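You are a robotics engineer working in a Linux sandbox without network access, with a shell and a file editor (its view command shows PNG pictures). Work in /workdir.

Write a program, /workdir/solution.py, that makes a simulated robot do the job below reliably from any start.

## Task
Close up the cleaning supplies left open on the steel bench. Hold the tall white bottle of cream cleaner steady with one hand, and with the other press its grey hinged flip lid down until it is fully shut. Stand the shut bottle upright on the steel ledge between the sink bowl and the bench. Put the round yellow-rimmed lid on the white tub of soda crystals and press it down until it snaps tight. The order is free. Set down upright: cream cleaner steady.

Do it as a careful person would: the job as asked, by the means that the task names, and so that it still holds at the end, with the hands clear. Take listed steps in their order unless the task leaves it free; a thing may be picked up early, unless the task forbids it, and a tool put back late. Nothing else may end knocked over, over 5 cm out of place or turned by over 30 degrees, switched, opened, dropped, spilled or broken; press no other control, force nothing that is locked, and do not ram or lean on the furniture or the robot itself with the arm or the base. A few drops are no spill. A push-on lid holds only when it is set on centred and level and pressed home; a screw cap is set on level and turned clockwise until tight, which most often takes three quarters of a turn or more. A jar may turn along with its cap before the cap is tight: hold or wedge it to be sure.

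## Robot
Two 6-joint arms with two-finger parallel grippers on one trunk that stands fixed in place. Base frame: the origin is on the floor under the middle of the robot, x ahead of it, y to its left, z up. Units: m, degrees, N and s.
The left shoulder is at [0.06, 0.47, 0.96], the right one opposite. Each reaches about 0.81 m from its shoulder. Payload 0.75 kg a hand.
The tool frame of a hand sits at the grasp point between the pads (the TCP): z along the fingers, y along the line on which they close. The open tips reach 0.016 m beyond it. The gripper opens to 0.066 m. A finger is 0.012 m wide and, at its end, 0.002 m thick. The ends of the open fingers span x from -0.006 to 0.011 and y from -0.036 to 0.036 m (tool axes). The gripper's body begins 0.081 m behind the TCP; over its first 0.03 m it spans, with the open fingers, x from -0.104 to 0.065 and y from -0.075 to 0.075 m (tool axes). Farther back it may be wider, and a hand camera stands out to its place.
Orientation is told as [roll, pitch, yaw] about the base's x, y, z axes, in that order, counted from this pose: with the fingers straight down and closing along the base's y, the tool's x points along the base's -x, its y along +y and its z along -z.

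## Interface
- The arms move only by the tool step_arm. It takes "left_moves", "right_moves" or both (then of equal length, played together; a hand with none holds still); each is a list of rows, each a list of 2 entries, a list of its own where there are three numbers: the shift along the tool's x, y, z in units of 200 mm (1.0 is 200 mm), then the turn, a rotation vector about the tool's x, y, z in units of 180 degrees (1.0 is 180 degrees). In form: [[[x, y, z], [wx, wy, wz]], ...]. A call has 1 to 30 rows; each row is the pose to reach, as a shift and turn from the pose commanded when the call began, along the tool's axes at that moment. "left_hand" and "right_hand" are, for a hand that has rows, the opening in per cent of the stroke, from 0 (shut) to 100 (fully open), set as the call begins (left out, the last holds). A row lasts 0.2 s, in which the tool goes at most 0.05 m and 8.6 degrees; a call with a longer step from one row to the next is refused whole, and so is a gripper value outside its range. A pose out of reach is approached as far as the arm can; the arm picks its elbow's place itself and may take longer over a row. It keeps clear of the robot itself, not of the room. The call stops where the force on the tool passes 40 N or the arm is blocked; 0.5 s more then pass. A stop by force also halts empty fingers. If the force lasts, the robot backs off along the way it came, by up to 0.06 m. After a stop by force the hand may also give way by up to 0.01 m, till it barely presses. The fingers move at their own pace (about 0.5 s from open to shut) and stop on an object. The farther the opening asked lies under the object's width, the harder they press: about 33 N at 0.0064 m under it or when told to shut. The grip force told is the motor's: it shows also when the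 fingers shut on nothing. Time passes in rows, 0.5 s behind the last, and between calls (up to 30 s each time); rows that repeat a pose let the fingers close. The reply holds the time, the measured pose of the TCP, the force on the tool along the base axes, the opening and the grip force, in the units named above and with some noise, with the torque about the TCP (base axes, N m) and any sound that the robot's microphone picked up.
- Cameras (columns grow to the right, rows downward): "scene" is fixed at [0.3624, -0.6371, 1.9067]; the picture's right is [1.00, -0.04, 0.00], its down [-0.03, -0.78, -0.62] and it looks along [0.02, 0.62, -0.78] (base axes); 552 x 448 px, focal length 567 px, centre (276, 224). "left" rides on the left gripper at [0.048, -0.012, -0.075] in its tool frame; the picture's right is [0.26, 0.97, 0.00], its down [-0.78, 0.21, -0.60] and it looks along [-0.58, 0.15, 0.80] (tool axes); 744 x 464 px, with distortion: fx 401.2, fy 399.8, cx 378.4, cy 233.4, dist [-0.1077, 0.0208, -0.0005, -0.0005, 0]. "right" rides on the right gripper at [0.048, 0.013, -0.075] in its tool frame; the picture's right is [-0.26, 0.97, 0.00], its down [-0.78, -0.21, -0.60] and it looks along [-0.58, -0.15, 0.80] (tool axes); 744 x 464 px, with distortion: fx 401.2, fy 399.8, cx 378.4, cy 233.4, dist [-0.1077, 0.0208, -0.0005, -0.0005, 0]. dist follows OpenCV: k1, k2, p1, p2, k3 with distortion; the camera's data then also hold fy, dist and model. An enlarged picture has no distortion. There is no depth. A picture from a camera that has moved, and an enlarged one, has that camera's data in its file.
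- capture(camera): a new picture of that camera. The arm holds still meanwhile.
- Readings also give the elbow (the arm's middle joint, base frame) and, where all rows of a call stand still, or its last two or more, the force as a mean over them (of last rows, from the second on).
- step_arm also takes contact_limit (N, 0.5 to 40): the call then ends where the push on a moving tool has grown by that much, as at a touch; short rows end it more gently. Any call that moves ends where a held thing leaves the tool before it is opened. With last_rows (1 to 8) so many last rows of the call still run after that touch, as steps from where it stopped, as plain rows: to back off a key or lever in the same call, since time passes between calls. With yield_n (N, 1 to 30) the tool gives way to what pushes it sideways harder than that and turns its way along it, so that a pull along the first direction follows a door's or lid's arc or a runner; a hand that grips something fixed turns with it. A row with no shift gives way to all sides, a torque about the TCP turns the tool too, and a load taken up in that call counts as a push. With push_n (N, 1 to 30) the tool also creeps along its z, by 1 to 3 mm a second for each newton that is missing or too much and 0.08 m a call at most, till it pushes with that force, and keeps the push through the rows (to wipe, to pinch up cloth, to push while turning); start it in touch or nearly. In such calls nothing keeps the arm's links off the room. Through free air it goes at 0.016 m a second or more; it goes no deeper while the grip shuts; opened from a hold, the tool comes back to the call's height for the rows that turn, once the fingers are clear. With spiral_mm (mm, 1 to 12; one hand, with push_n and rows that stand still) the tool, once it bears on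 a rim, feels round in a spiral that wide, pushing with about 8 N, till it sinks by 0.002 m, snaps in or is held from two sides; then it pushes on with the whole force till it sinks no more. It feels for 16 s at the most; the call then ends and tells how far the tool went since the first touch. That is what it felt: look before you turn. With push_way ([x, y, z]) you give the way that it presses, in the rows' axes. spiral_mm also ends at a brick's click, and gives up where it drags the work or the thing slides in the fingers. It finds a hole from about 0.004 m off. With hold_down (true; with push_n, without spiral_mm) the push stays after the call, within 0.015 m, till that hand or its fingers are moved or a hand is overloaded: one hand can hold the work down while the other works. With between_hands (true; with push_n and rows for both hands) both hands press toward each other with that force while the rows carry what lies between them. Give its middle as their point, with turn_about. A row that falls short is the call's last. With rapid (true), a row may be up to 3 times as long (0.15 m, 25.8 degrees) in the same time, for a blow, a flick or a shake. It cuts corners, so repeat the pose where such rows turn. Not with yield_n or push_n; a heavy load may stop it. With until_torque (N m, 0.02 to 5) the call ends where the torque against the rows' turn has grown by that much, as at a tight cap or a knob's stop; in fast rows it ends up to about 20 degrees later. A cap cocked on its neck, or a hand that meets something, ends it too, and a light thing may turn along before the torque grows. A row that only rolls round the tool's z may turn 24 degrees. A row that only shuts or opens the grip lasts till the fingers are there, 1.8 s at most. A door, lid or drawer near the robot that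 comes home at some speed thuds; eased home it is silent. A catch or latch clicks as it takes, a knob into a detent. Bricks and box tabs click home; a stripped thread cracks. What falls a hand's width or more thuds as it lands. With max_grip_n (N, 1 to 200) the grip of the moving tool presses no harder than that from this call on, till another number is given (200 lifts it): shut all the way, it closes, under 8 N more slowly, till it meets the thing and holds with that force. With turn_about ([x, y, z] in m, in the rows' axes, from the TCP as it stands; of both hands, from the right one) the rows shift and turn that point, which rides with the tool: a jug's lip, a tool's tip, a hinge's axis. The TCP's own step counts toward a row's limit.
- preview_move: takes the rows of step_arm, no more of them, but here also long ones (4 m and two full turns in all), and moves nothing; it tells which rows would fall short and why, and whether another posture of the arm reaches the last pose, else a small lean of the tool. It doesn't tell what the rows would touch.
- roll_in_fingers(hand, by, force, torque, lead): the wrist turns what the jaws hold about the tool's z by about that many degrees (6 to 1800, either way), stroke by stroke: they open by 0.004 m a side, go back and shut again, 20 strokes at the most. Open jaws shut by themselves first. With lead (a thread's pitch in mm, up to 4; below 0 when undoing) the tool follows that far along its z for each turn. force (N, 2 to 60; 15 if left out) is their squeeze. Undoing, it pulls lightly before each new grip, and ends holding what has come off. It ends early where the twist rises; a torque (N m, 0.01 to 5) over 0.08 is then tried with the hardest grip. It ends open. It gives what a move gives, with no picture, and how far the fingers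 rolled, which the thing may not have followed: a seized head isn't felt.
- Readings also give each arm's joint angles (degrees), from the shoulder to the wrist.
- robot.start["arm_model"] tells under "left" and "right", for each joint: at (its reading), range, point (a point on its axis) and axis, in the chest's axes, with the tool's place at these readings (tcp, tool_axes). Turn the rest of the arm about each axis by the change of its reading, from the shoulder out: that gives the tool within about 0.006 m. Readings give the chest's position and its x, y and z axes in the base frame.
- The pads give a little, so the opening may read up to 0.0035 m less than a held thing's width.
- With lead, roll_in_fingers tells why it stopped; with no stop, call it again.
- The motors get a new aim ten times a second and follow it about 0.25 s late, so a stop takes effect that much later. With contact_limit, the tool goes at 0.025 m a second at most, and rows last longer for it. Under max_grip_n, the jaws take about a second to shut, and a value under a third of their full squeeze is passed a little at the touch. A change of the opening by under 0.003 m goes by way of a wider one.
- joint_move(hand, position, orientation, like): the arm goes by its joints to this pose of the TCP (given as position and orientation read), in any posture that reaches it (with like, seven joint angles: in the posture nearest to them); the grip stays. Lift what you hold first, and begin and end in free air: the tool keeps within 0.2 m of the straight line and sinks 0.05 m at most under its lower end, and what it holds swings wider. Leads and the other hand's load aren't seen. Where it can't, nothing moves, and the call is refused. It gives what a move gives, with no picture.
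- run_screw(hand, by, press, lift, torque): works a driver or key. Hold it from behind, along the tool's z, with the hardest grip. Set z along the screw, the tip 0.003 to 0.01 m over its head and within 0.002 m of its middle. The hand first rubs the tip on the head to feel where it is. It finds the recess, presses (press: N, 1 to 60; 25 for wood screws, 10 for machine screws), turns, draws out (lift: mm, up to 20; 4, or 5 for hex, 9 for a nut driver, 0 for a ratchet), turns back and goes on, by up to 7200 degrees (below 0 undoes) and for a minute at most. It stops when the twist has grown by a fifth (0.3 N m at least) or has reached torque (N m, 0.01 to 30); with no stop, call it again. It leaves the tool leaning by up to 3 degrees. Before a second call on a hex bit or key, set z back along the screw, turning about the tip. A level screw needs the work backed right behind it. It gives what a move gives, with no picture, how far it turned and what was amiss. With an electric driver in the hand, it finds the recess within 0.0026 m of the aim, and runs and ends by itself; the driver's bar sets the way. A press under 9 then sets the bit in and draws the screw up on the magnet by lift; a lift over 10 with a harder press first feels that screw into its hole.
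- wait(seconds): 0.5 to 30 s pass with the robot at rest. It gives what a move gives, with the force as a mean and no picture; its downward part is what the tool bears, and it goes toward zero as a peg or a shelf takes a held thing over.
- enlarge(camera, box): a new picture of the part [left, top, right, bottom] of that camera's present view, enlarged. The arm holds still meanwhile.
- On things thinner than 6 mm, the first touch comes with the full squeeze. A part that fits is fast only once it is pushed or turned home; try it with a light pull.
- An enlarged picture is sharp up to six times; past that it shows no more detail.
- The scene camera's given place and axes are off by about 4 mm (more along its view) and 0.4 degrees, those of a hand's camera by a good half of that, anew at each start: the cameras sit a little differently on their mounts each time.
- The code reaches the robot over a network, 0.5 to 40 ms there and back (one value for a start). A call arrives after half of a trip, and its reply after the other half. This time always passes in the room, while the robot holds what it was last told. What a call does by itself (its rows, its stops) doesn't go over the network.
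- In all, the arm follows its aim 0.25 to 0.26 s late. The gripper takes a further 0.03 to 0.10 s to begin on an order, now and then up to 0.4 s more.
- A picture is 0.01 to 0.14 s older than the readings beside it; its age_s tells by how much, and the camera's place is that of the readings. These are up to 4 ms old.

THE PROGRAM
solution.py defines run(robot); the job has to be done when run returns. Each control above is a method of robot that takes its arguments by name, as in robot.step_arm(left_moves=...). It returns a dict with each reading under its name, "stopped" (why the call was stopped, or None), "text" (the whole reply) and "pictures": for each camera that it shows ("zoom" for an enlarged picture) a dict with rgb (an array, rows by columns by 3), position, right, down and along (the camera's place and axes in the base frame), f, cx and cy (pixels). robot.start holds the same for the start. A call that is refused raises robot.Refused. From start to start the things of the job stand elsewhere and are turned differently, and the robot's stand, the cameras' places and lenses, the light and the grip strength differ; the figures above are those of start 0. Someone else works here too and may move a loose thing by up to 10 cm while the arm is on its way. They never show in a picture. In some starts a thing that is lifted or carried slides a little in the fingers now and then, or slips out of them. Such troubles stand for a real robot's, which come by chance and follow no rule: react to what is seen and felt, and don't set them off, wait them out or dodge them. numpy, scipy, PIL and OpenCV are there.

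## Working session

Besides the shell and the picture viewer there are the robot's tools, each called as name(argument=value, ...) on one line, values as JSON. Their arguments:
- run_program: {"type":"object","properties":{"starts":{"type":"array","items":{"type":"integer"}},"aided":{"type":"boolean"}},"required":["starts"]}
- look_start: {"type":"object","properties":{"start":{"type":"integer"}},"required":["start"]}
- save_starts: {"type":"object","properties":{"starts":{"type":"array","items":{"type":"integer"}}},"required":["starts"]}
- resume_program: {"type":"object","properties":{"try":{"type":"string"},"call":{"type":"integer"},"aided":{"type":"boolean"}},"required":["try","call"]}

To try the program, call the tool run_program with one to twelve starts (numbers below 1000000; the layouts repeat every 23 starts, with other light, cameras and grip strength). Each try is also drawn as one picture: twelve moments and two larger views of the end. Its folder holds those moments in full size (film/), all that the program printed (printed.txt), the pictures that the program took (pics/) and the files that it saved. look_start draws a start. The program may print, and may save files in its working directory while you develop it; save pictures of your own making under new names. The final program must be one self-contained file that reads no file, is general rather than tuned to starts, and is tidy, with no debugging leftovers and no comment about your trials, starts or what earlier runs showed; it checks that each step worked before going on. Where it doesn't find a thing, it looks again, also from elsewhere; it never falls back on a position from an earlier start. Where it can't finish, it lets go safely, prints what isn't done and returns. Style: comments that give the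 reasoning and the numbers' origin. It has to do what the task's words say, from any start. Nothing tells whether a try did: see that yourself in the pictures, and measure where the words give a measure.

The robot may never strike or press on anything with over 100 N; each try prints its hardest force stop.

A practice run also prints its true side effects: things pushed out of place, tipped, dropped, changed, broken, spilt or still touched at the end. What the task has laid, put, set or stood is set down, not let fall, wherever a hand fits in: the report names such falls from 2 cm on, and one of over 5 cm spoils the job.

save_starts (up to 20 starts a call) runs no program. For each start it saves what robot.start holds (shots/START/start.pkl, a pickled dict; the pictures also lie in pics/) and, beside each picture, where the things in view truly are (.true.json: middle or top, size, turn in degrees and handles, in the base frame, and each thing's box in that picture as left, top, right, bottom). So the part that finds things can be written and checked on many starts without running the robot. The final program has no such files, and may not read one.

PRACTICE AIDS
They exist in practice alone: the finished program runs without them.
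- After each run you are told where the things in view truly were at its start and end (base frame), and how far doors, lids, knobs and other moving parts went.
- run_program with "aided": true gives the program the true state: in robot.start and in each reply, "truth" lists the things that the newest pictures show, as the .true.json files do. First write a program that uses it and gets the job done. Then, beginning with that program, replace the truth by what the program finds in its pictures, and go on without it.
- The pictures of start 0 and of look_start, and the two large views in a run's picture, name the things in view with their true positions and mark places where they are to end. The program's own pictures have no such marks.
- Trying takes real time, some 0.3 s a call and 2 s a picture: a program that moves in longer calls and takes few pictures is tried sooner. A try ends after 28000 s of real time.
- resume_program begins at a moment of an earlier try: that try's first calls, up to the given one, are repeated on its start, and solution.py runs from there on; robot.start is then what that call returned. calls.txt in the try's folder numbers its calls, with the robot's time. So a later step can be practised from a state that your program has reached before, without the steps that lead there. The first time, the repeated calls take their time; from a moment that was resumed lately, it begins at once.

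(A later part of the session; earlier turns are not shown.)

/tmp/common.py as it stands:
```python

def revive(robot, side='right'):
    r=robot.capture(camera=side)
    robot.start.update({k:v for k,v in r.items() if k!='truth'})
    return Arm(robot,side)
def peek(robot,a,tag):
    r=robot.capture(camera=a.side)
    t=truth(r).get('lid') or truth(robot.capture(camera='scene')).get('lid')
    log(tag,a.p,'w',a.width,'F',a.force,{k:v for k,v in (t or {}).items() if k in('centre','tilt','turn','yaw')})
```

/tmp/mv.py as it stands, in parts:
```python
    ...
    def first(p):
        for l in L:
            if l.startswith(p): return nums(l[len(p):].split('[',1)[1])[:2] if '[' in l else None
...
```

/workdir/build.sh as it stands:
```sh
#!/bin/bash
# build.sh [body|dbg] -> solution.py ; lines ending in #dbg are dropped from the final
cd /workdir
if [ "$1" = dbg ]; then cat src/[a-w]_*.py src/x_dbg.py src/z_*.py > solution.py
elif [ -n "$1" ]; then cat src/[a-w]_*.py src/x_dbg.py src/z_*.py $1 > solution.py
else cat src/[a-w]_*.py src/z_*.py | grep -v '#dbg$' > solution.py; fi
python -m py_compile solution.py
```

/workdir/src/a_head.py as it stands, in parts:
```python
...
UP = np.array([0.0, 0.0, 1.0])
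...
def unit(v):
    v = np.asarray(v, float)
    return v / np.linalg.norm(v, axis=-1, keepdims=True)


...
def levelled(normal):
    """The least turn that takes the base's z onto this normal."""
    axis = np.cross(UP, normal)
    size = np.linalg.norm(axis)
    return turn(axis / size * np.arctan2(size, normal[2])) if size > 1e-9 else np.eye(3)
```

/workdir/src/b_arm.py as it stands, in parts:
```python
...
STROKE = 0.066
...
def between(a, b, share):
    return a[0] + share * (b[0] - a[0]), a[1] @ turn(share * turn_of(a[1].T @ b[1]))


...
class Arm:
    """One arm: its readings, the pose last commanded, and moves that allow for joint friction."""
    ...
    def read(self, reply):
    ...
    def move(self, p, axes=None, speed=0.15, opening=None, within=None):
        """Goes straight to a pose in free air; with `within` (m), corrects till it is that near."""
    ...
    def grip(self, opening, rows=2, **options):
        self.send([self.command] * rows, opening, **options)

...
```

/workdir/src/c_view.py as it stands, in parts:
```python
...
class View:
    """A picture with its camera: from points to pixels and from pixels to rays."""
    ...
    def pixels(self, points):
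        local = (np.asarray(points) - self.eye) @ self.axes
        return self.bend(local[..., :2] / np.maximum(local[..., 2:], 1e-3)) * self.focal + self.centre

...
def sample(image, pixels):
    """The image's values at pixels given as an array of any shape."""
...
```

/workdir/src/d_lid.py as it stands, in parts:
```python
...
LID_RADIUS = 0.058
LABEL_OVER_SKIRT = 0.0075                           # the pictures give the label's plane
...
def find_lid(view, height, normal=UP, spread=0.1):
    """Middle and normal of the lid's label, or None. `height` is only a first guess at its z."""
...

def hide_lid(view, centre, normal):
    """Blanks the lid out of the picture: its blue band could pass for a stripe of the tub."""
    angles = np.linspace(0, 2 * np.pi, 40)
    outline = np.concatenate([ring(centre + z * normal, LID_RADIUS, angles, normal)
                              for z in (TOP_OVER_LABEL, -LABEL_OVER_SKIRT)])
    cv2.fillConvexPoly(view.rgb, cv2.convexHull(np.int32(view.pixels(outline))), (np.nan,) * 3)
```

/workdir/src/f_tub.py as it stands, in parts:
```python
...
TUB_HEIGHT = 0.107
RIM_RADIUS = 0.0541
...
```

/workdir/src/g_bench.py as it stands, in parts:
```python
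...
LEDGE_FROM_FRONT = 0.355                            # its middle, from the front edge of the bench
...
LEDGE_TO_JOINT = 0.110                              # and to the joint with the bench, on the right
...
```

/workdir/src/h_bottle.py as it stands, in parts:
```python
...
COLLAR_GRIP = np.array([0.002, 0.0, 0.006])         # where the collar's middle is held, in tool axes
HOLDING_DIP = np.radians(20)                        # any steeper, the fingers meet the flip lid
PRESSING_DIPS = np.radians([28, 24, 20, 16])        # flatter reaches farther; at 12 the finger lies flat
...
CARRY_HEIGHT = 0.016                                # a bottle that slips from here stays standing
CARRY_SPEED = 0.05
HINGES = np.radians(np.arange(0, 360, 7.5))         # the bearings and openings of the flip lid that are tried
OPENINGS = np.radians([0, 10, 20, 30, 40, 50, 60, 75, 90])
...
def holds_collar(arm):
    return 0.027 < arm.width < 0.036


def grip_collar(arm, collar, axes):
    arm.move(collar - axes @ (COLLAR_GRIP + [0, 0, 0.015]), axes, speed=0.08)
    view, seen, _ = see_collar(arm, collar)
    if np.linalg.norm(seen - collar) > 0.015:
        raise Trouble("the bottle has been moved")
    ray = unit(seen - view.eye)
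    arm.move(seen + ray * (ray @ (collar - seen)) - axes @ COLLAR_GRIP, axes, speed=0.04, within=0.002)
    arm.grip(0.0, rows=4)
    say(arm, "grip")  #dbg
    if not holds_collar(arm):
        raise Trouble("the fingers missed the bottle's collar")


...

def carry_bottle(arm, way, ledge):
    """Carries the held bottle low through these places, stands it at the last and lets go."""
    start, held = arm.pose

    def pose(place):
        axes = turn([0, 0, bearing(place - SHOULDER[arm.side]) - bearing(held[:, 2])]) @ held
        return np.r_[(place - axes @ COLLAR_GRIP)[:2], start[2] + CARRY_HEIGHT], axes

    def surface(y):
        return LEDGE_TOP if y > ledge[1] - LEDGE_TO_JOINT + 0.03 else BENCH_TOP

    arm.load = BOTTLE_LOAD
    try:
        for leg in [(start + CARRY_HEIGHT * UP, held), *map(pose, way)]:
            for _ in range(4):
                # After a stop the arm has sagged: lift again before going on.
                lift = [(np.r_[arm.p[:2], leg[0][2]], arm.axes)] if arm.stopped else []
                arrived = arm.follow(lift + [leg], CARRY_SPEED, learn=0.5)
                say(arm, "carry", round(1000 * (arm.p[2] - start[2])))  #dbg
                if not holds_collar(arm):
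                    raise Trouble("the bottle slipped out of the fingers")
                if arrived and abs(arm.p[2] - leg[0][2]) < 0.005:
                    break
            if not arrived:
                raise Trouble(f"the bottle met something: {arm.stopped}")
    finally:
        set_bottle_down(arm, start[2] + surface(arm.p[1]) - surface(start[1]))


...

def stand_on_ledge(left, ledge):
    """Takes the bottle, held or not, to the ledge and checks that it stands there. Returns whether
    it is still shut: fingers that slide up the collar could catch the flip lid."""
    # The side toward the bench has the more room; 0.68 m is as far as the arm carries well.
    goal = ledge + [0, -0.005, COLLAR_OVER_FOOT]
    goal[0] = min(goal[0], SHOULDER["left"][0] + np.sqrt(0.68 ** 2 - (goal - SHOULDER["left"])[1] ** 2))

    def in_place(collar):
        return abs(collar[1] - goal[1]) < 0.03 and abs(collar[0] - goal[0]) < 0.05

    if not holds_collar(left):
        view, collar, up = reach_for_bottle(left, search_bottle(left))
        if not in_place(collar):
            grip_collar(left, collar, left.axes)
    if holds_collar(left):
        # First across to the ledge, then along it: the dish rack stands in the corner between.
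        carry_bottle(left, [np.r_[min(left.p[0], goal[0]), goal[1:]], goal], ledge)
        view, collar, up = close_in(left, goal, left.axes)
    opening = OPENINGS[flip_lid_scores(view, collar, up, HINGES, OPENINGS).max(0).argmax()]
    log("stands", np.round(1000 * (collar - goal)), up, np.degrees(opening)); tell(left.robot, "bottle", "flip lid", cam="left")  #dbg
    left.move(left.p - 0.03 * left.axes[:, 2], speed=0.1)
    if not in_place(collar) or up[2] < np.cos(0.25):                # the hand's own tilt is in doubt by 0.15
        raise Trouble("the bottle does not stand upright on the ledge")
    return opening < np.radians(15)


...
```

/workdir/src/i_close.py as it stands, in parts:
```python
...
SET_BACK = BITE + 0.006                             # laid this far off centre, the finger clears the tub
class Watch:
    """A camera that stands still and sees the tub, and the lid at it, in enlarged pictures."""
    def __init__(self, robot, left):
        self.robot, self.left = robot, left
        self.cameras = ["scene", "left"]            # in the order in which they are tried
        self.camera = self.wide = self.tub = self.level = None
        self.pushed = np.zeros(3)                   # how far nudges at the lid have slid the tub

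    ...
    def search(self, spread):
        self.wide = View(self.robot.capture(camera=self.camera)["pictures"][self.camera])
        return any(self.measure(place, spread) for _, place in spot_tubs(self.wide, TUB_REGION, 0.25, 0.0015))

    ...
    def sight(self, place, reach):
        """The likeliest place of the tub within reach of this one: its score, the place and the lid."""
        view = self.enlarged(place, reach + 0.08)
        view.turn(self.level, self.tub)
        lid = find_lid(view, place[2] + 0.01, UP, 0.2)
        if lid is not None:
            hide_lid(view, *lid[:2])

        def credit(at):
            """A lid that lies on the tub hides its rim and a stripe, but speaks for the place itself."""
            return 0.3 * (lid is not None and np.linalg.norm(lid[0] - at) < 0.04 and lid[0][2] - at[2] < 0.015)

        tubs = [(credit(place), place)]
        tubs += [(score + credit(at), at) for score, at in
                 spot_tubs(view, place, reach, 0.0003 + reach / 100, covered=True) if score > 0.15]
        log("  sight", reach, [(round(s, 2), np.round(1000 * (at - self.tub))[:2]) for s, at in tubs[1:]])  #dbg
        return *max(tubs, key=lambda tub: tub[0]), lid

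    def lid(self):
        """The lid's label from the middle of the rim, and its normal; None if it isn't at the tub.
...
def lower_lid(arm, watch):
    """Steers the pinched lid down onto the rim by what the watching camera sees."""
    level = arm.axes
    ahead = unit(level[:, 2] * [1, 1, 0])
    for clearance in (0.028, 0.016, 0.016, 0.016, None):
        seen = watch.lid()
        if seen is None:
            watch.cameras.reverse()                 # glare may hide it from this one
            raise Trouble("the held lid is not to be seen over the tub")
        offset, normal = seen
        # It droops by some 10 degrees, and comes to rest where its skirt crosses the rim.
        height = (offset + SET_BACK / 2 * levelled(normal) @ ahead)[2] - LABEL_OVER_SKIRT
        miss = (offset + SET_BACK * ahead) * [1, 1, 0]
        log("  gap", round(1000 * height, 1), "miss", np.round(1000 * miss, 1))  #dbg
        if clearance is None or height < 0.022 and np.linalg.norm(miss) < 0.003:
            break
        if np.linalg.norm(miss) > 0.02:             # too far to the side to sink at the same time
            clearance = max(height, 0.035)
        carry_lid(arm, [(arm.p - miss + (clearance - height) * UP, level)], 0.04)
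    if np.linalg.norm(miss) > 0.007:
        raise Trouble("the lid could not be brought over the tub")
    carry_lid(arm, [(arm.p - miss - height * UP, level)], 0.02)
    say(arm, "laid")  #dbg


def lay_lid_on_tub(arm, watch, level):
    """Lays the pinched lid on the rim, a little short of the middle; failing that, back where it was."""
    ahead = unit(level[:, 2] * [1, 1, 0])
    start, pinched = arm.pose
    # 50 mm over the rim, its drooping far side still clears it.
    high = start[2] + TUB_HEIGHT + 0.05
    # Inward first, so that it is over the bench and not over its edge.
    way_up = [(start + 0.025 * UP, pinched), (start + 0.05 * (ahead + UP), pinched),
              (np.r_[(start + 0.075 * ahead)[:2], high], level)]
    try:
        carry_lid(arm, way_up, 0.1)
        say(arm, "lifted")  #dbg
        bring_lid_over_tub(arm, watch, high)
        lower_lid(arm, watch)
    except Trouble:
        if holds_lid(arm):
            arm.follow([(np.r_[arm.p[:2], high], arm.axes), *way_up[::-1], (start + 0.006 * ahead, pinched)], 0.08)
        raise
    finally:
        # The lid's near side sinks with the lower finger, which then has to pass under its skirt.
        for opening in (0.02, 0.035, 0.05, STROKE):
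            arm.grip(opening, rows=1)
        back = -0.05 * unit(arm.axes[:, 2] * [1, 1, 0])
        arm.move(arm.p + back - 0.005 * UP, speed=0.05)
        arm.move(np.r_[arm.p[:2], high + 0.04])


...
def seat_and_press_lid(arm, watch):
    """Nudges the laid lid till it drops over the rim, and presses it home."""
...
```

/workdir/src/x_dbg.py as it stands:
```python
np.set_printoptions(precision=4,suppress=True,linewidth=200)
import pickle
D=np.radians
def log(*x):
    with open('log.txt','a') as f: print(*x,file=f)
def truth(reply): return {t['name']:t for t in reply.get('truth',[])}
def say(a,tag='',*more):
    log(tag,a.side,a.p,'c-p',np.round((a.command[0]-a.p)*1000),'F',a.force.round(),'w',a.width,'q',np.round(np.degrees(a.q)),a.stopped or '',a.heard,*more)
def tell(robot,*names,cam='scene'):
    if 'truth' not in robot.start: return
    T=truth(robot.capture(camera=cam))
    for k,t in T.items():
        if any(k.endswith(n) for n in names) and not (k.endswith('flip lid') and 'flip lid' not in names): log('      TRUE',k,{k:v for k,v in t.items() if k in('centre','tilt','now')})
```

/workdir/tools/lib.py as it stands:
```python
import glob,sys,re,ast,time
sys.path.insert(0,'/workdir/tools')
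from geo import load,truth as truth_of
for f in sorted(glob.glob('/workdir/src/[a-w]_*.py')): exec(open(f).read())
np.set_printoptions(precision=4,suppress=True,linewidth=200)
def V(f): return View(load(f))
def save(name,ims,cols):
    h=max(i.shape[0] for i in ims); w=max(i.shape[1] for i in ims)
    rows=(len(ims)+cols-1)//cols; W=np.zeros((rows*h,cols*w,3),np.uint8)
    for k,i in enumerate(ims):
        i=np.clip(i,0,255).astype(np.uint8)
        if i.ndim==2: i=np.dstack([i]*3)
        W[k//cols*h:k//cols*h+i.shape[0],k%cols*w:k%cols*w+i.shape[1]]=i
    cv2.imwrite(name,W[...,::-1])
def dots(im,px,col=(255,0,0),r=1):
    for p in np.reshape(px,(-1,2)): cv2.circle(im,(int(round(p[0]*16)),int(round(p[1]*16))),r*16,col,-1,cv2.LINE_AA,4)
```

```bash
cd /workdir && cp -r src /tmp/src_before_053 && python - <<'E'
import re
def sub(f,a,b):
    s=open(f).read(); assert s.count(a)==1,(f,a,s.count(a)); open(f,'w').write(s.replace(a,b))
sub('src/d_lid.py','''def hide_lid(view''','''def bite_on_lid(view, centre, normal):
    """How far in from its rim a finger lies on the lid; 0 if there is none on the label."""
    grid = np.moveaxis(np.mgrid[-0.045:0.045:0.0005, -0.045:0.045:0.0005], 0, 2)
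    radius = np.linalg.norm(grid, axis=2)
    colour = sample(view.rgb, view.pixels(centre + grid @ levelled(normal)[:, :2].T))
    red, _, blue = np.moveaxis(colour / np.median(colour[radius < 0.038], axis=0), 2, 0)
    # Against the white of the label the finger is black, while the print is blue or thin.
    dark = ndimage.binary_opening((blue < 0.4) & (blue < 1.6 * red) & (radius < 0.045), iterations=2)
    return LID_RADIUS - radius[dark].min(initial=LID_RADIUS)


def hide_lid(view''')
f='src/i_close.py'
sub(f,'''        self.pushed = np.zeros(3)  ''','''        self.bite = 0.0                             # of the finger on the lid, when that was last seen
        self.pushed = np.zeros(3)  ''')
sub(f,'''            hide_lid(view, *lid[:2])
''','''            self.bite = bite_on_lid(view, *lid[:2])
            hide_lid(view, *lid[:2])
''')
sub(f,'np.linalg.norm(lid[0] - at) < 0.04 and','np.linalg.norm(lid[0] - at) < 0.045 and')
sub(f,'''        # It droops by some 10 degrees, and comes to rest where its skirt crosses the rim.
        height = (offset + SET_BACK / 2 * levelled(normal) @ ahead)[2] - LABEL_OVER_SKIRT
        miss = (offset + SET_BACK * ahead) * [1, 1, 0]
        log("  gap", round(1000 * height, 1), "miss", np.round(1000 * miss, 1))  #dbg
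''','''        # Held deeper, it is laid farther back, but with its middle well inside the rim.
        set_back = np.clip(watch.bite + 0.003, SET_BACK, RIM_RADIUS - 0.015)
        # It droops by some 10 degrees, and comes to rest where its skirt crosses the rim.
        height = (offset + set_back / 2 * levelled(normal) @ ahead)[2] - LABEL_OVER_SKIRT
        miss = (offset + set_back * ahead) * [1, 1, 0]
        log("  gap", round(1000 * height, 1), "miss", np.round(1000 * miss, 1), "bite", round(1000 * watch.bite, 1))  #dbg
''')
sub(f,'''        # The lid's near side sinks with the lower finger, which then has to pass under its skirt.
        for opening in (0.02, 0.035, 0.05, STROKE):
            arm.grip(opening, rows=1)
        back = -0.05 * unit(arm.axes[:, 2] * [1, 1, 0])
        arm.move(arm.p + back - 0.005 * UP, speed=0.05)
        arm.move(np.r_[arm.p[:2], high + 0.04])
''','''        let_go_of_lid(arm)
        arm.move(np.r_[arm.p[:2], high + 0.04])
''')
sub(f,'''def lay_lid_on_tub(arm''','''def let_go_of_lid(arm):
    """The lid's near side sinks with the lower finger, which then has to pass under its skirt."""
    place, back = arm.p, -unit(arm.axes[:, 2] * [1, 1, 0])
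    for opening in (0.02, 0.035, 0.05, STROKE):
        arm.grip(opening, rows=1)
    say(arm, "opened")  #dbg
    if arm.p[2] > place[2] + 0.008:                 # the finger stands on the rim: off it, then down
        arm.move(arm.p + 0.012 * back, speed=0.04)
        arm.move(np.r_[arm.p[:2], place[2] - 0.005], speed=0.04)
    arm.move(place + 0.05 * back - 0.005 * UP, speed=0.05)


def lay_lid_on_tub(arm''')
f='src/h_bottle.py'
sub(f,'''HOLDING_DIP =''','''COLLAR_OPENING = 0.027                              # squeezes the collar fully, but spares the 25 mm flip lid
HOLDING_DIP =''')
sub(f,'''CARRY_SPEED = 0.05
''','''CARRY_STEP = 0.03                                   # its top dragged this far, it leans by 6 degrees
CARRY_SPEED = 0.05
''')
sub(f,'return 0.027 < arm.width < 0.036','return COLLAR_OPENING + 0.002 < arm.width < 0.036')
sub(f,'''    arm.grip(0.0, rows=4)
    say(arm, "grip")''','''    arm.grip(COLLAR_OPENING, rows=4)
    say(arm, "grip")''')
sub(f,'''def carry_bottle(arm, way, ledge):
    """Carries the held bottle low through these places, stands it at the last and lets go."""
''','''def in_steps(way):
    for here, there in zip(way, way[1:]):
        count = int(np.ceil(np.linalg.norm((there - here)[:2]) / CARRY_STEP))
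        yield from np.linspace(here, there, count + 1)[1:]


def carry_bottle(arm, way, ledge):
    """Carries the held bottle low through these places, stands it at the last and lets go. It goes
    step by step, to feel that it still has the collar."""
''')
sub(f,'*map(pose, way)]:','*map(pose, in_steps([start + held @ COLLAR_GRIP, *way]))]:')
sub(f,'''        # First across to the ledge, then along it: the dish rack stands in the corner between.
        carry_bottle(left, [np.r_[min(left.p[0], goal[0]), goal[1:]], goal], ledge)
''','''        carry_bottle(left, way_to_ledge(left.p + left.axes @ COLLAR_GRIP, goal, ledge), ledge)
''')
sub(f,'''def stand_on_ledge(left''','''def way_to_ledge(collar, goal, ledge):
    """Away from the tub first. Then inward, clear of the raised rim at the front of the sink. Then
    across to the ledge and along it, since the dish rack stands in the corner between."""
    x, y, z = collar
    joint = ledge[1] - LEDGE_TO_JOINT
    inward = min(max(x, ledge[0] - LEDGE_FROM_FRONT + 0.14), goal[0])
    return np.array([[x, max(y, joint - 0.1), z], [inward, max(y, joint), z], [inward, goal[1], z], goal])


def stand_on_ledge(left''')
E
grep -n "" runs/048_start95/calls.txt | sed -n '84,104p' | cut -c1-160
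cat > /tmp/t9.py <<'E'
exec(open('/workdir/tools/lib.py').read())
def log(*a): pass
for d in sorted(glob.glob('/workdir/runs/04[45]_start*'))+['/workdir/runs/048_start95','/workdir/runs/048_start92']:
    L=open(d+'/log.txt').read()
    w=re.search(r'^laid.* w (\S+)',L,re.M)
    res=[]
    for f in sorted(glob.glob(d+'/pics/*_zoom.png')):
        v=V(f); lid=find_lid(v,1.02,UP,.2)
        if lid is not None: res.append(round(1000*float(bite_on_lid(v,*lid[:2])),1))
    print(d[-11:],w and w[1],res)
E
python /tmp/t9.py
```

```text
84:84 123.3 s step_arm
85:85 124.2 s step_arm
86:86 126.4 s step_arm
87:87 128.1 s step_arm
88:88 131.0 s step_arm
89:89 133.6 s step_arm
90:90 133.6 s enlarge
91:91 133.7 s enlarge
92:92 135.6 s step_arm
93:93 135.6 s enlarge
94:94 136.6 s step_arm
95:95 136.7 s enlarge
96:96 138.5 s step_arm
97:97 139.5 s step_arm
98:98 140.4 s step_arm
99:99 141.3 s step_arm
100:100 143.0 s step_arm
101:101 145.2 s step_arm
102:102 146.7 s step_arm
103:103 152.4 s step_arm
104:104 152.4 s enlarge
044_start46 0.0054 [0.0, 0.0, 26.2, 26.2, 26.1, 25.3, 0.0, 0.0, 0.0]
044_start53 0.0056 [0.0, 0.0, 0.0, 0.0, 27.9, 28.0, 27.0, 26.0, 0.0, 0.0, 0.0]
044_start61 0.0055 [0.0, 0.0, 0.0, 0.0, 21.9, 21.9, 21.8, 21.7, 0.0, 0.0, 0.0]
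044_start62 0.0057 [0.0, 46.1, 21.8, 21.7, 21.2, 21.1, 0.0, 0.0, 0.0]
044_start63 0.0057 [0.0, 25.5, 25.5, 25.5, 0.0, 0.0, 0.0]
044_start73 0.0053 [17.6, 0.0, 21.5, 21.5, 22.0, 22.0, 0.0, 0.0, 0.0]
045_start47 0.0051 [0.0, 0.0, 23.4, 0.0, 0.0, 22.4, 22.6, 22.3, 22.1, 0.0, 0.0, 0.0]
045_start52 0.0046 [0.0, 0.0, 0.0, 0.0, 27.0, 0.0, 0.0, 51.2, 23.0, 23.0, 23.4, 25.9, 25.9, 0.0, 0.0, 0.0]
045_start58 0.0067 [0.0, 21.5, 0.0, 0.0, 27.1, 27.1, 30.6, 28.4, 28.0, 54.6, 23.8, 23.6]
045_start63 0.0058 [22.9, 17.8, 0.0, 26.0, 25.9, 25.9, 25.4, 0.0, 0.0, 0.0]
048_start95 0.0029 [0.0, 0.0, 35.8, 35.9, 35.9, 35.8]
048_start92 0.0052 [0.0, 0.0, 0.0, 26.8, 26.7, 26.2, 25.8, 0.0, 0.0, 0.0]
```

```bash
cd /workdir && cat /tmp/common.py > /tmp/b1.py && cat >> /tmp/b1.py <<'E'

def run(robot):
    robot.start.update({k:v for k,v in robot.capture(camera='left').items() if k!='truth'}); pl=robot.start['pictures']['left']
    r=robot.capture(camera='right'); r['pictures']['left']=pl; robot.start.update({k:v for k,v in r.items() if k!='truth'})
    right=Arm(robot,'right'); left=Arm(robot,'left')
    watch=Watch(robot,left); watch.camera='scene'; watch.wide=View(robot.capture(camera='scene')['pictures']['scene'])
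    watch.tub=np.array([0.3678,-0.0536,0.9865]); watch.level=levelled(unit([-0.0072,-0.0084,0.9999])).T
    say(right,'start')
    high=0.8936+TUB_HEIGHT+.05
    if right.p[2]>1.03: lower_lid(right,watch)
    let_go_of_lid(right)
    right.move(np.r_[right.p[:2],high+.04])
    seat_and_press_lid(right,watch)
    right.move(*right.home,speed=.25)
    say(right,'end')
E
./build.sh /tmp/b1.py
```

```text
(no output)
```

resume_program(try="048_start95", call=89)

```text
start 95: the program ran to its end; ended at 185 s after 37 calls; force stops 0; side effects: none; picture: runs/053_start95/film.png
truly, at the start (base frame, m): cream cleaner bottle middle [0.416, 0.089, 1.036], turned -179.0 degrees; cream cleaner flip lid middle [0.424, 0.079, 1.193], turned to 50.0 degrees (shut 0.0, open 165.0); sink ledge top [0.59, 0.295, 0.88], turned -90.0 degrees; soda crystals tub middle [0.37, -0.062, 0.942], turned -161.0 degrees; teaspoon middle [0.53, -0.535, 0.895], turned -88.0 degrees; lid middle [0.37, -0.23, 0.893], turned -90.0 degrees; dish brush middle [0.578, -0.43, 0.908], turned 86.0 degrees; cereal bowl middle [0.585, -0.68, 0.922], turned -90.0 degrees
truly, at the end (base frame, m): cream cleaner bottle middle [0.589, 0.297, 1.028], turned -149.0 degrees; cream cleaner flip lid middle [0.589, 0.298, 1.177], turned to -0.0 degrees (shut 0.0, open 165.0); soda crystals tub middle [0.374, -0.06, 0.942], turned -161.0 degrees; teaspoon middle [0.53, -0.535, 0.895], turned -88.0 degrees; cereal bowl middle [0.585, -0.68, 0.922], turned -90.0 degrees
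truly, parts that move: cream cleaner flip lid turns from 0 (shut) to 165 (open) degrees: 50 at the start, -0 to 50 on the way, -0 at the end; tap lever turns from 0 (shut) to 38 (open) degrees: 0 at the start, 0 to 0 on the way, 0 at the end; tap spout turns from -55 (shut) to 55 (open) degrees: 0 at the start, 0 to 0 on the way, 0 at the end
```

resume_program(try="048_start95", call=96)

```text
start 95: the program ran to its end; ended at 189 s after 33 calls; force stops 0; side effects: none; picture: runs/054_start95/film.png
truly, at the start (base frame, m): cream cleaner bottle middle [0.416, 0.089, 1.036], turned -179.0 degrees; cream cleaner flip lid middle [0.424, 0.079, 1.193], turned to 50.0 degrees (shut 0.0, open 165.0); sink ledge top [0.59, 0.295, 0.88], turned -90.0 degrees; soda crystals tub middle [0.37, -0.062, 0.942], turned -161.0 degrees; teaspoon middle [0.53, -0.535, 0.895], turned -88.0 degrees; lid middle [0.37, -0.23, 0.893], turned -90.0 degrees; dish brush middle [0.578, -0.43, 0.908], turned 86.0 degrees; cereal bowl middle [0.585, -0.68, 0.922], turned -90.0 degrees
truly, at the end (base frame, m): cream cleaner bottle middle [0.589, 0.297, 1.028], turned -149.0 degrees; cream cleaner flip lid middle [0.589, 0.298, 1.177], turned to -0.0 degrees (shut 0.0, open 165.0); soda crystals tub middle [0.374, -0.061, 0.942], turned -162.0 degrees; teaspoon middle [0.53, -0.535, 0.895], turned -88.0 degrees; cereal bowl middle [0.585, -0.68, 0.922], turned -90.0 degrees
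truly, parts that move: cream cleaner flip lid turns from 0 (shut) to 165 (open) degrees: 50 at the start, -0 to 50 on the way, -0 at the end
```

```bash
cd /workdir && for d in 053 054; do echo == $d; grep -v "sight" runs/${d}_start95/log.txt | cut -c1-200; done
```

```text
== 053
start right [ 0.2895 -0.0398  1.0462] c-p [-0. -0.  2.] F [-0. -1.  4.] w 0.0037 q [ 86.  29.  87. -84.  94.  24.]  
  watch: lid (array([-37.2,   8.5,  52. ]), array([ 8.1, -1.3]), 218)
  gap 42.1 miss [-3.3  2.3  0. ] bite 31.4
  watch: lid (array([-33.7,   7.8,  37.8]), array([ 8.4, -1.3]), 218)
  gap 27.8 miss [0.2 1.6 0. ] bite 31.4
  watch: lid (array([-33.5,   7.4,  26.4]), array([ 8.3, -1.1]), 218)
  gap 16.4 miss [0.2 1.1 0. ] bite 31.3
laid right [ 0.2928 -0.041   1.0048] c-p [-2.  1. -1.] F [1. 3. 7.] w 0.0037 q [ 85.  33.  90. -84.  93.  31.]  
opened right [ 0.2923 -0.0414  0.999 ] c-p [-1.  1.  5.] F [-0. -0.  4.] w 0.0658 q [ 86.  33.  90. -84.  92.  31.]  
  watch: lid (array([-35.4,   9.3,   5.6]), array([-8.6,  2.1]), 233)
  lid [ 0.3306 -0.0444  0.9995] [-7.6  0.5] 240
shoved right [ 0.3055 -0.0376  1.0008] c-p [7. 1. 8.] F [ -8. -17.  -4.] w 0.0299 q [ 72.  24.  72. -30.  81.  91.]   [ 42. -11.  -0.]
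  watch: lid (array([3.4, 0.2, 3.5]), array([ 0.3, -0.1]), 240)
  lid [ 0.3678 -0.056   1.003 ] [-0.8 -2.2] 240
press right [ 0.3701 -0.0559  1.0226] c-p [  1.  -2. -11.] F [ 3.  5. 20.] w 0.0 q [53. 14. 82.  0. 57. -0.]  
press right [ 0.3701 -0.0552  1.0219] c-p [ -3.   0. -18.] F [ 4.  3. 26.] w 0.0 q [53. 14. 84.  0. 55.  0.]  heard: snap
  watch: lid (array([ 0.7, -1.5,  2.3]), array([ 0.3, -0.1]), 240)
end right [ 0.2431 -0.6241  1.1607] c-p [-2.  4.  5.] F [ 8. -8. 11.] w 0.0 q [-40. -20.  91.  -0. 109.   0.]  heard: snap
== 054
start right [ 0.3042 -0.0449  1.004 ] c-p [ 0. -0.  0.] F [-0. -2.  6.] w 0.0037 q [ 84.  33.  91. -85.  92.  31.]  
opened right [ 0.3038 -0.0446  1.0234] c-p [  0.  -0. -19.] F [ -4. -13.  20.] w 0.0626 q [ 84.  31.  90. -87.  93.  29.]  
  watch: lid (array([-29.9,   6.8,   6.1]), array([-7.9,  1.7]), 240)
  lid [ 0.3363 -0.0469  0.9996] [-6.9  0.2] 239
shoved right [ 0.3059 -0.0379  1.0037] c-p [6. 1. 7.] F [-10. -18.  -5.] w 0.0302 q [ 72.  23.  74. -30.  79.  89.]   [37. -8. -0.]
  watch: lid (array([ 0.3, -1.9,  3.6]), array([ 0.3, -0.1]), 240)
  lid [ 0.3686 -0.0559  1.0022] [-0.8 -2.2] 240
press right [ 0.3698 -0.0553  1.0224] c-p [ -2.   1. -11.] F [ 5.  5. 21.] w 0.0 q [53. 14. 83.  0. 57.  0.]  
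press right [ 0.3698 -0.0551  1.0219] c-p [ -2.   1. -18.] F [ 3.  2. 26.] w 0.0 q [53. 13. 84.  0. 55. -0.]  heard: snap
  watch: lid (array([ 1.1, -0.6,  2.3]), array([ 0.3, -0.1]), 240)
end right [ 0.2438 -0.6247  1.1599] c-p [2. 1. 4.] F [ -8.   6. -12.] w 0.0 q [-40. -19.  91.   0. 109.  -0.]  heard: snap
```

```bash
cd /workdir && ./build.sh dbg
```

```text
(no output)
```

run_program(starts=[97,59,84,63,53,52,51,95])

```text
start 97: the program ran to its end; ended at 586 s after 360 calls; force stops 0; side effects: none; picture: runs/055_start97/film.png
truly, at the start (base frame, m): cream cleaner bottle middle [0.396, 0.068, 1.036], turned -71.0 degrees; cream cleaner flip lid middle [0.403, 0.078, 1.193], turned to 50.0 degrees (shut 0.0, open 165.0); sink ledge top [0.69, 0.295, 0.88], turned -90.0 degrees; soda crystals tub middle [0.413, -0.092, 0.942], turned -5.0 degrees; lid middle [0.47, -0.23, 0.893], turned -90.0 degrees; teaspoon middle [0.63, -0.535, 0.895], turned -88.0 degrees
truly, at the end (base frame, m): cream cleaner bottle middle [0.684, 0.295, 1.028], turned -35.0 degrees; cream cleaner flip lid middle [0.684, 0.294, 1.177], turned to -0.0 degrees (shut 0.0, open 165.0); sink ledge top [0.69, 0.295, 0.88], turned -90.0 degrees; soda crystals tub middle [0.415, -0.091, 0.942], turned -5.0 degrees; folding stool middle [0.099, 0.712, 0.518], turned -90.0 degrees
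truly, parts that move: cream cleaner flip lid turns from 0 (shut) to 165 (open) degrees: 50 at the start, -0 to 67.9 on the way, -0 at the end; dish soap dispenser push pad slides from 0 (shut) to 12 (open) mm: -0 at the start, -0 to -0 on the way, -0 at the end; spray trigger turns from 0 (shut) to 20 (open) degrees: -0 at the start, -0 to -0 on the way, -0 at the end; tap spout turns from -55 (shut) to 55 (open) degrees: 0 at the start, 0 to 0 on the way, 0 at the end; tap lever turns from 0 (shut) to 38 (open) degrees: 0 at the start, 0 to 0 on the way, 0 at the end; glasswasher start button slides from 0 (shut) to 2 (open) mm: -0 at the start, -0 to -0 on the way, -0 at the end; glasswasher program dial turns from 0 (shut) to 240 (open) degrees: 0 at the start, 0 to 0 on the way, 0 at the end; glasswasher power button slides from 0 (shut) to 2 (open) mm: -0 at the start, -0 to -0 on the way, -0 at the end
close_bottle: the bottle slipped out of the fingers
close_bottle: the flip lid has come open again
close_bottle: the bottle slipped out of the fingers
close_bottle: the flip lid has come open again
All done.

start 59: the program ran to its end; ended at 201 s after 139 calls; force stops 0; side effects: none; picture: runs/055_start59/film.png
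truly, at the start (base frame, m): cream cleaner bottle middle [0.419, 0.114, 1.036], turned 131.0 degrees; cream cleaner flip lid middle [0.417, 0.102, 1.193], turned to 50.0 degrees (shut 0.0, open 165.0); soda crystals tub middle [0.372, -0.075, 0.942], turned 40.0 degrees; teaspoon middle [0.53, -0.535, 0.895], turned -88.0 degrees; lid middle [0.37, -0.23, 0.893], turned -90.0 degrees; dish brush middle [0.578, -0.43, 0.908], turned 86.0 degrees; cereal bowl middle [0.585, -0.68, 0.922], turned -90.0 degrees
truly, at the end (base frame, m): cream cleaner bottle middle [0.603, 0.287, 1.028], turned 150.0 degrees; cream cleaner flip lid middle [0.603, 0.287, 1.177], turned to -0.0 degrees (shut 0.0, open 165.0); sink ledge top [0.59, 0.295, 0.88], turned -90.0 degrees; soda crystals tub middle [0.372, -0.075, 0.942], turned 40.0 degrees; teaspoon middle [0.53, -0.535, 0.895], turned -88.0 degrees; cereal bowl middle [0.585, -0.68, 0.922], turned -90.0 degrees
truly, parts that move: cream cleaner flip lid turns from 0 (shut) to 165 (open) degrees: 50 at the start, -0 to 50 on the way, -0 at the end; dish soap dispenser push pad slides from 0 (shut) to 12 (open) mm: -0 at the start, -0 to -0 on the way, -0 at the end; spray trigger turns from 0 (shut) to 20 (open) degrees: -0 at the start, -0 to -0 on the way, -0 at the end; tap spout turns from -55 (shut) to 55 (open) degrees: 0 at the start, 0 to 0 on the way, 0 at the end; glasswasher program dial turns from 0 (shut) to 240 (open) degrees: 0 at the start, 0 to 0 on the way, 0 at the end; top drawer slides from 0 (shut) to 420 (open) mm: 0 at the start, 0 to 0 on the way, 0 at the end
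All done.

start 84: the program ran to its end; ended at 202 s after 137 calls; force stops 0; side effects: none; picture: runs/055_start84/film.png
truly, at the start (base frame, m): cream cleaner bottle middle [0.389, 0.092, 1.036], turned -158.0 degrees; cream cleaner flip lid middle [0.4, 0.086, 1.193], turned to 50.0 degrees (shut 0.0, open 165.0); sink ledge top [0.64, 0.295, 0.88], turned -90.0 degrees; soda crystals tub middle [0.352, -0.087, 0.942], turned 79.0 degrees; lid middle [0.42, -0.23, 0.893], turned -90.0 degrees; teaspoon middle [0.58, -0.535, 0.895], turned -88.0 degrees; dish brush middle [0.628, -0.43, 0.908], turned 86.0 degrees
truly, at the end (base frame, m): cream cleaner bottle middle [0.649, 0.284, 1.028], turned -129.0 degrees; cream cleaner flip lid middle [0.649, 0.284, 1.177], turned to -0.0 degrees (shut 0.0, open 165.0); sink ledge top [0.64, 0.295, 0.88], turned -90.0 degrees; soda crystals tub middle [0.354, -0.087, 0.942], turned 79.0 degrees; teaspoon middle [0.58, -0.535, 0.895], turned -88.0 degrees
truly, parts that move: cream cleaner flip lid turns from 0 (shut) to 165 (open) degrees: 50 at the start, -0 to 50 on the way, -0 at the end; dish soap dispenser push pad slides from 0 (shut) to 12 (open) mm: -0 at the start, -0 to -0 on the way, -0 at the end; spray trigger turns from 0 (shut) to 20 (open) degrees: -0 at the start, -0 to -0 on the way, -0 at the end; tap lever turns from 0 (shut) to 38 (open) degrees: 0 at the start, 0 to 0 on the way, 0 at the end; tap spout turns from -55 (shut) to 55 (open) degrees: 0 at the start, 0 to 0 on the way, 0 at the end; glasswasher start button slides from 0 (shut) to 2 (open) mm: -0 at the start, -0 to -0 on the way, -0 at the end; glasswasher program dial turns from 0 (shut) to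 240 (open) degrees: 0 at the start, 0 to 0 on the way, 0 at the end; glasswasher power button slides from 0 (shut) to 2 (open) mm: -0 at the start, -0 to -0 on the way, -0 at the end
All done.

start 63: the program ran to its end; ended at 174 s after 118 calls; force stops 0; side effects: none; picture: runs/055_start63/film.png
truly, at the start (base frame, m): cream cleaner bottle middle [0.432, -0.069, 1.036], turned 80.0 degrees; cream cleaner flip lid middle [0.421, -0.075, 1.193], turned to 50.0 degrees (shut 0.0, open 165.0); sink ledge top [0.69, 0.195, 0.88], turned -90.0 degrees; soda crystals tub middle [0.471, -0.201, 0.942], turned 88.0 degrees; lid middle [0.47, -0.33, 0.893], turned -90.0 degrees
truly, at the end (base frame, m): cream cleaner bottle middle [0.686, 0.212, 1.028], turned 114.0 degrees; cream cleaner flip lid middle [0.686, 0.213, 1.177], turned to -0.0 degrees (shut 0.0, open 165.0); sink ledge top [0.69, 0.195, 0.88], turned -90.0 degrees; soda crystals tub middle [0.473, -0.201, 0.942], turned 89.0 degrees; folding stool middle [0.099, 0.612, 0.518], turned -90.0 degrees
truly, parts that move: cream cleaner flip lid turns from 0 (shut) to 165 (open) degrees: 50 at the start, -0 to 50 on the way, -0 at the end; dish soap dispenser push pad slides from 0 (shut) to 12 (open) mm: -0 at the start, -0 to -0 on the way, -0 at the end; spray trigger turns from 0 (shut) to 20 (open) degrees: -0 at the start, -0 to -0 on the way, -0 at the end; tap spout turns from -55 (shut) to 55 (open) degrees: 0 at the start, 0 to 0 on the way, 0 at the end; glasswasher start button slides from 0 (shut) to 2 (open) mm: -0 at the start, -0 to -0 on the way, -0 at the end; glasswasher program dial turns from 0 (shut) to 240 (open) degrees: 0 at the start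, 0 to 0 on the way, 0 at the end
All done.

start 53: the program ran to its end; ended at 237 s after 159 calls; force stops 0; side effects: none; picture: runs/055_start53/film.png
truly, at the start (base frame, m): cream cleaner bottle middle [0.485, 0.039, 1.036], turned 76.0 degrees; cream cleaner flip lid middle [0.474, 0.034, 1.193], turned to 50.0 degrees (shut 0.0, open 165.0); sink ledge top [0.69, 0.195, 0.88], turned -90.0 degrees; soda crystals tub middle [0.512, -0.161, 0.942], turned -109.0 degrees; lid middle [0.47, -0.33, 0.893], turned -90.0 degrees
truly, at the end (base frame, m): cream cleaner bottle middle [0.681, 0.197, 1.028], turned 89.0 degrees; cream cleaner flip lid middle [0.681, 0.197, 1.177], turned to -0.0 degrees (shut 0.0, open 165.0); soda crystals tub middle [0.515, -0.16, 0.942], turned -109.0 degrees
truly, parts that move: cream cleaner flip lid turns from 0 (shut) to 165 (open) degrees: 50 at the start, -0 to 50 on the way, -0 at the end; dish soap dispenser push pad slides from 0 (shut) to 12 (open) mm: -0 at the start, -0 to -0 on the way, -0 at the end; spray trigger turns from 0 (shut) to 20 (open) degrees: -0 at the start, -0 to -0 on the way, -0 at the end; tap spout turns from -55 (shut) to 55 (open) degrees: 0 at the start, 0 to 0 on the way, 0 at the end; glasswasher start button slides from 0 (shut) to 2 (open) mm: -0 at the start, -0 to -0 on the way, -0 at the end; glasswasher program dial turns from 0 (shut) to 240 (open) degrees: 0 at the start, 0 to 0 on the way, 0 at the end; top drawer slides from 0 (shut) to 420 (open) mm: 0 at the start, 0 to 0 on the way, 0 at the end
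close_bottle: the bottle slipped out of the fingers
All done.

start 52: the program ran to its end; ended at 218 s after 144 calls; force stops 0; side effects: none; picture: runs/055_start52/film.png
truly, at the start (base frame, m): cream cleaner bottle middle [0.417, -0.013, 1.036], turned 132.0 degrees; cream cleaner flip lid middle [0.415, -0.025, 1.193], turned to 50.0 degrees (shut 0.0, open 165.0); sink ledge top [0.64, 0.195, 0.88], turned -90.0 degrees; soda crystals tub middle [0.395, -0.143, 0.942], turned -94.0 degrees; lid middle [0.42, -0.33, 0.893], turned -90.0 degrees; dish brush middle [0.628, -0.53, 0.908], turned 86.0 degrees; teaspoon middle [0.58, -0.635, 0.895], turned -88.0 degrees
truly, at the end (base frame, m): cream cleaner bottle middle [0.629, 0.189, 1.028], turned 175.0 degrees; cream cleaner flip lid middle [0.628, 0.189, 1.177], turned to -0.0 degrees (shut 0.0, open 165.0); soda crystals tub middle [0.395, -0.143, 0.942], turned -94.0 degrees; teaspoon middle [0.58, -0.635, 0.895], turned -88.0 degrees
truly, parts that move: cream cleaner flip lid turns from 0 (shut) to 165 (open) degrees: 50 at the start, -0 to 50 on the way, -0 at the end; dish soap dispenser push pad slides from 0 (shut) to 12 (open) mm: -0 at the start, -0 to -0 on the way, -0 at the end; spray trigger turns from 0 (shut) to 20 (open) degrees: -0 at the start, -0 to -0 on the way, -0 at the end; tap spout turns from -55 (shut) to 55 (open) degrees: 0 at the start, 0 to 0 on the way, 0 at the end; glasswasher program dial turns from 0 (shut) to 240 (open) degrees: 0 at the start, 0 to 0 on the way, 0 at the end; top drawer slides from 0 (shut) to 420 (open) mm: 0 at the start, 0 to 0 on the way, 0 at the end; glasswasher start button slides from 0 (shut) to 2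 (open) mm: -0 at the start, -0 to -0 on the way, -0 at the end
close_bottle: the bottle slipped out of the fingers
All done.

start 51: the program ran to its end; ended at 180 s after 121 calls; force stops 0; side effects: none; picture: runs/055_start51/film.png
truly, at the start (base frame, m): cream cleaner bottle middle [0.396, 0.068, 1.036], turned -71.0 degrees; cream cleaner flip lid middle [0.403, 0.078, 1.193], turned to 50.0 degrees (shut 0.0, open 165.0); sink ledge top [0.69, 0.295, 0.88], turned -90.0 degrees; soda crystals tub middle [0.413, -0.092, 0.942], turned -5.0 degrees; lid middle [0.47, -0.23, 0.893], turned -90.0 degrees; teaspoon middle [0.63, -0.535, 0.895], turned -88.0 degrees
truly, at the end (base frame, m): cream cleaner bottle middle [0.679, 0.28, 1.028], turned -37.0 degrees; cream cleaner flip lid middle [0.679, 0.28, 1.177], turned to -0.0 degrees (shut 0.0, open 165.0); soda crystals tub middle [0.416, -0.091, 0.942], turned -5.0 degrees
truly, parts that move: cream cleaner flip lid turns from 0 (shut) to 165 (open) degrees: 50 at the start, -0 to 50 on the way, -0 at the end; dish soap dispenser push pad slides from 0 (shut) to 12 (open) mm: -0 at the start, -0 to -0 on the way, -0 at the end; spray trigger turns from 0 (shut) to 20 (open) degrees: -0 at the start, -0 to -0 on the way, -0 at the end; tap spout turns from -55 (shut) to 55 (open) degrees: 0 at the start, 0 to 0 on the way, 0 at the end; glasswasher start button slides from 0 (shut) to 2 (open) mm: -0 at the start, -0 to -0 on the way, -0 at the end; glasswasher program dial turns from 0 (shut) to 240 (open) degrees: 0 at the start, 0 to 0 on the way, 0 at the end; top drawer slides from 0 (shut) to 420 (open) mm: 0 at the start, 0 to 0 on the way, 0 at the end
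All done.

start 95: the program ran to its end; ended at 202 s after 140 calls; force stops 0; side effects: none; picture: runs/055_start95/film.png
truly, at the start (base frame, m): cream cleaner bottle middle [0.416, 0.089, 1.036], turned -179.0 degrees; cream cleaner flip lid middle [0.424, 0.079, 1.193], turned to 50.0 degrees (shut 0.0, open 165.0); sink ledge top [0.59, 0.295, 0.88], turned -90.0 degrees; soda crystals tub middle [0.37, -0.062, 0.942], turned -161.0 degrees; teaspoon middle [0.53, -0.535, 0.895], turned -88.0 degrees; lid middle [0.37, -0.23, 0.893], turned -90.0 degrees; dish brush middle [0.578, -0.43, 0.908], turned 86.0 degrees; cereal bowl middle [0.585, -0.68, 0.922], turned -90.0 degrees
truly, at the end (base frame, m): cream cleaner bottle middle [0.585, 0.296, 1.028], turned -150.0 degrees; cream cleaner flip lid middle [0.585, 0.296, 1.177], turned to -0.0 degrees (shut 0.0, open 165.0); soda crystals tub middle [0.372, -0.06, 0.942], turned -162.0 degrees; teaspoon middle [0.53, -0.535, 0.895], turned -88.0 degrees; cereal bowl middle [0.585, -0.68, 0.922], turned -90.0 degrees
truly, parts that move: cream cleaner flip lid turns from 0 (shut) to 165 (open) degrees: 50 at the start, -0 to 50 on the way, -0 at the end; dish soap dispenser push pad slides from 0 (shut) to 12 (open) mm: -0 at the start, -0 to -0 on the way, -0 at the end; spray trigger turns from 0 (shut) to 20 (open) degrees: -0 at the start, -0 to -0 on the way, -0 at the end; tap spout turns from -55 (shut) to 55 (open) degrees: 0 at the start, 0 to 0 on the way, 0 at the end
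All done.
```

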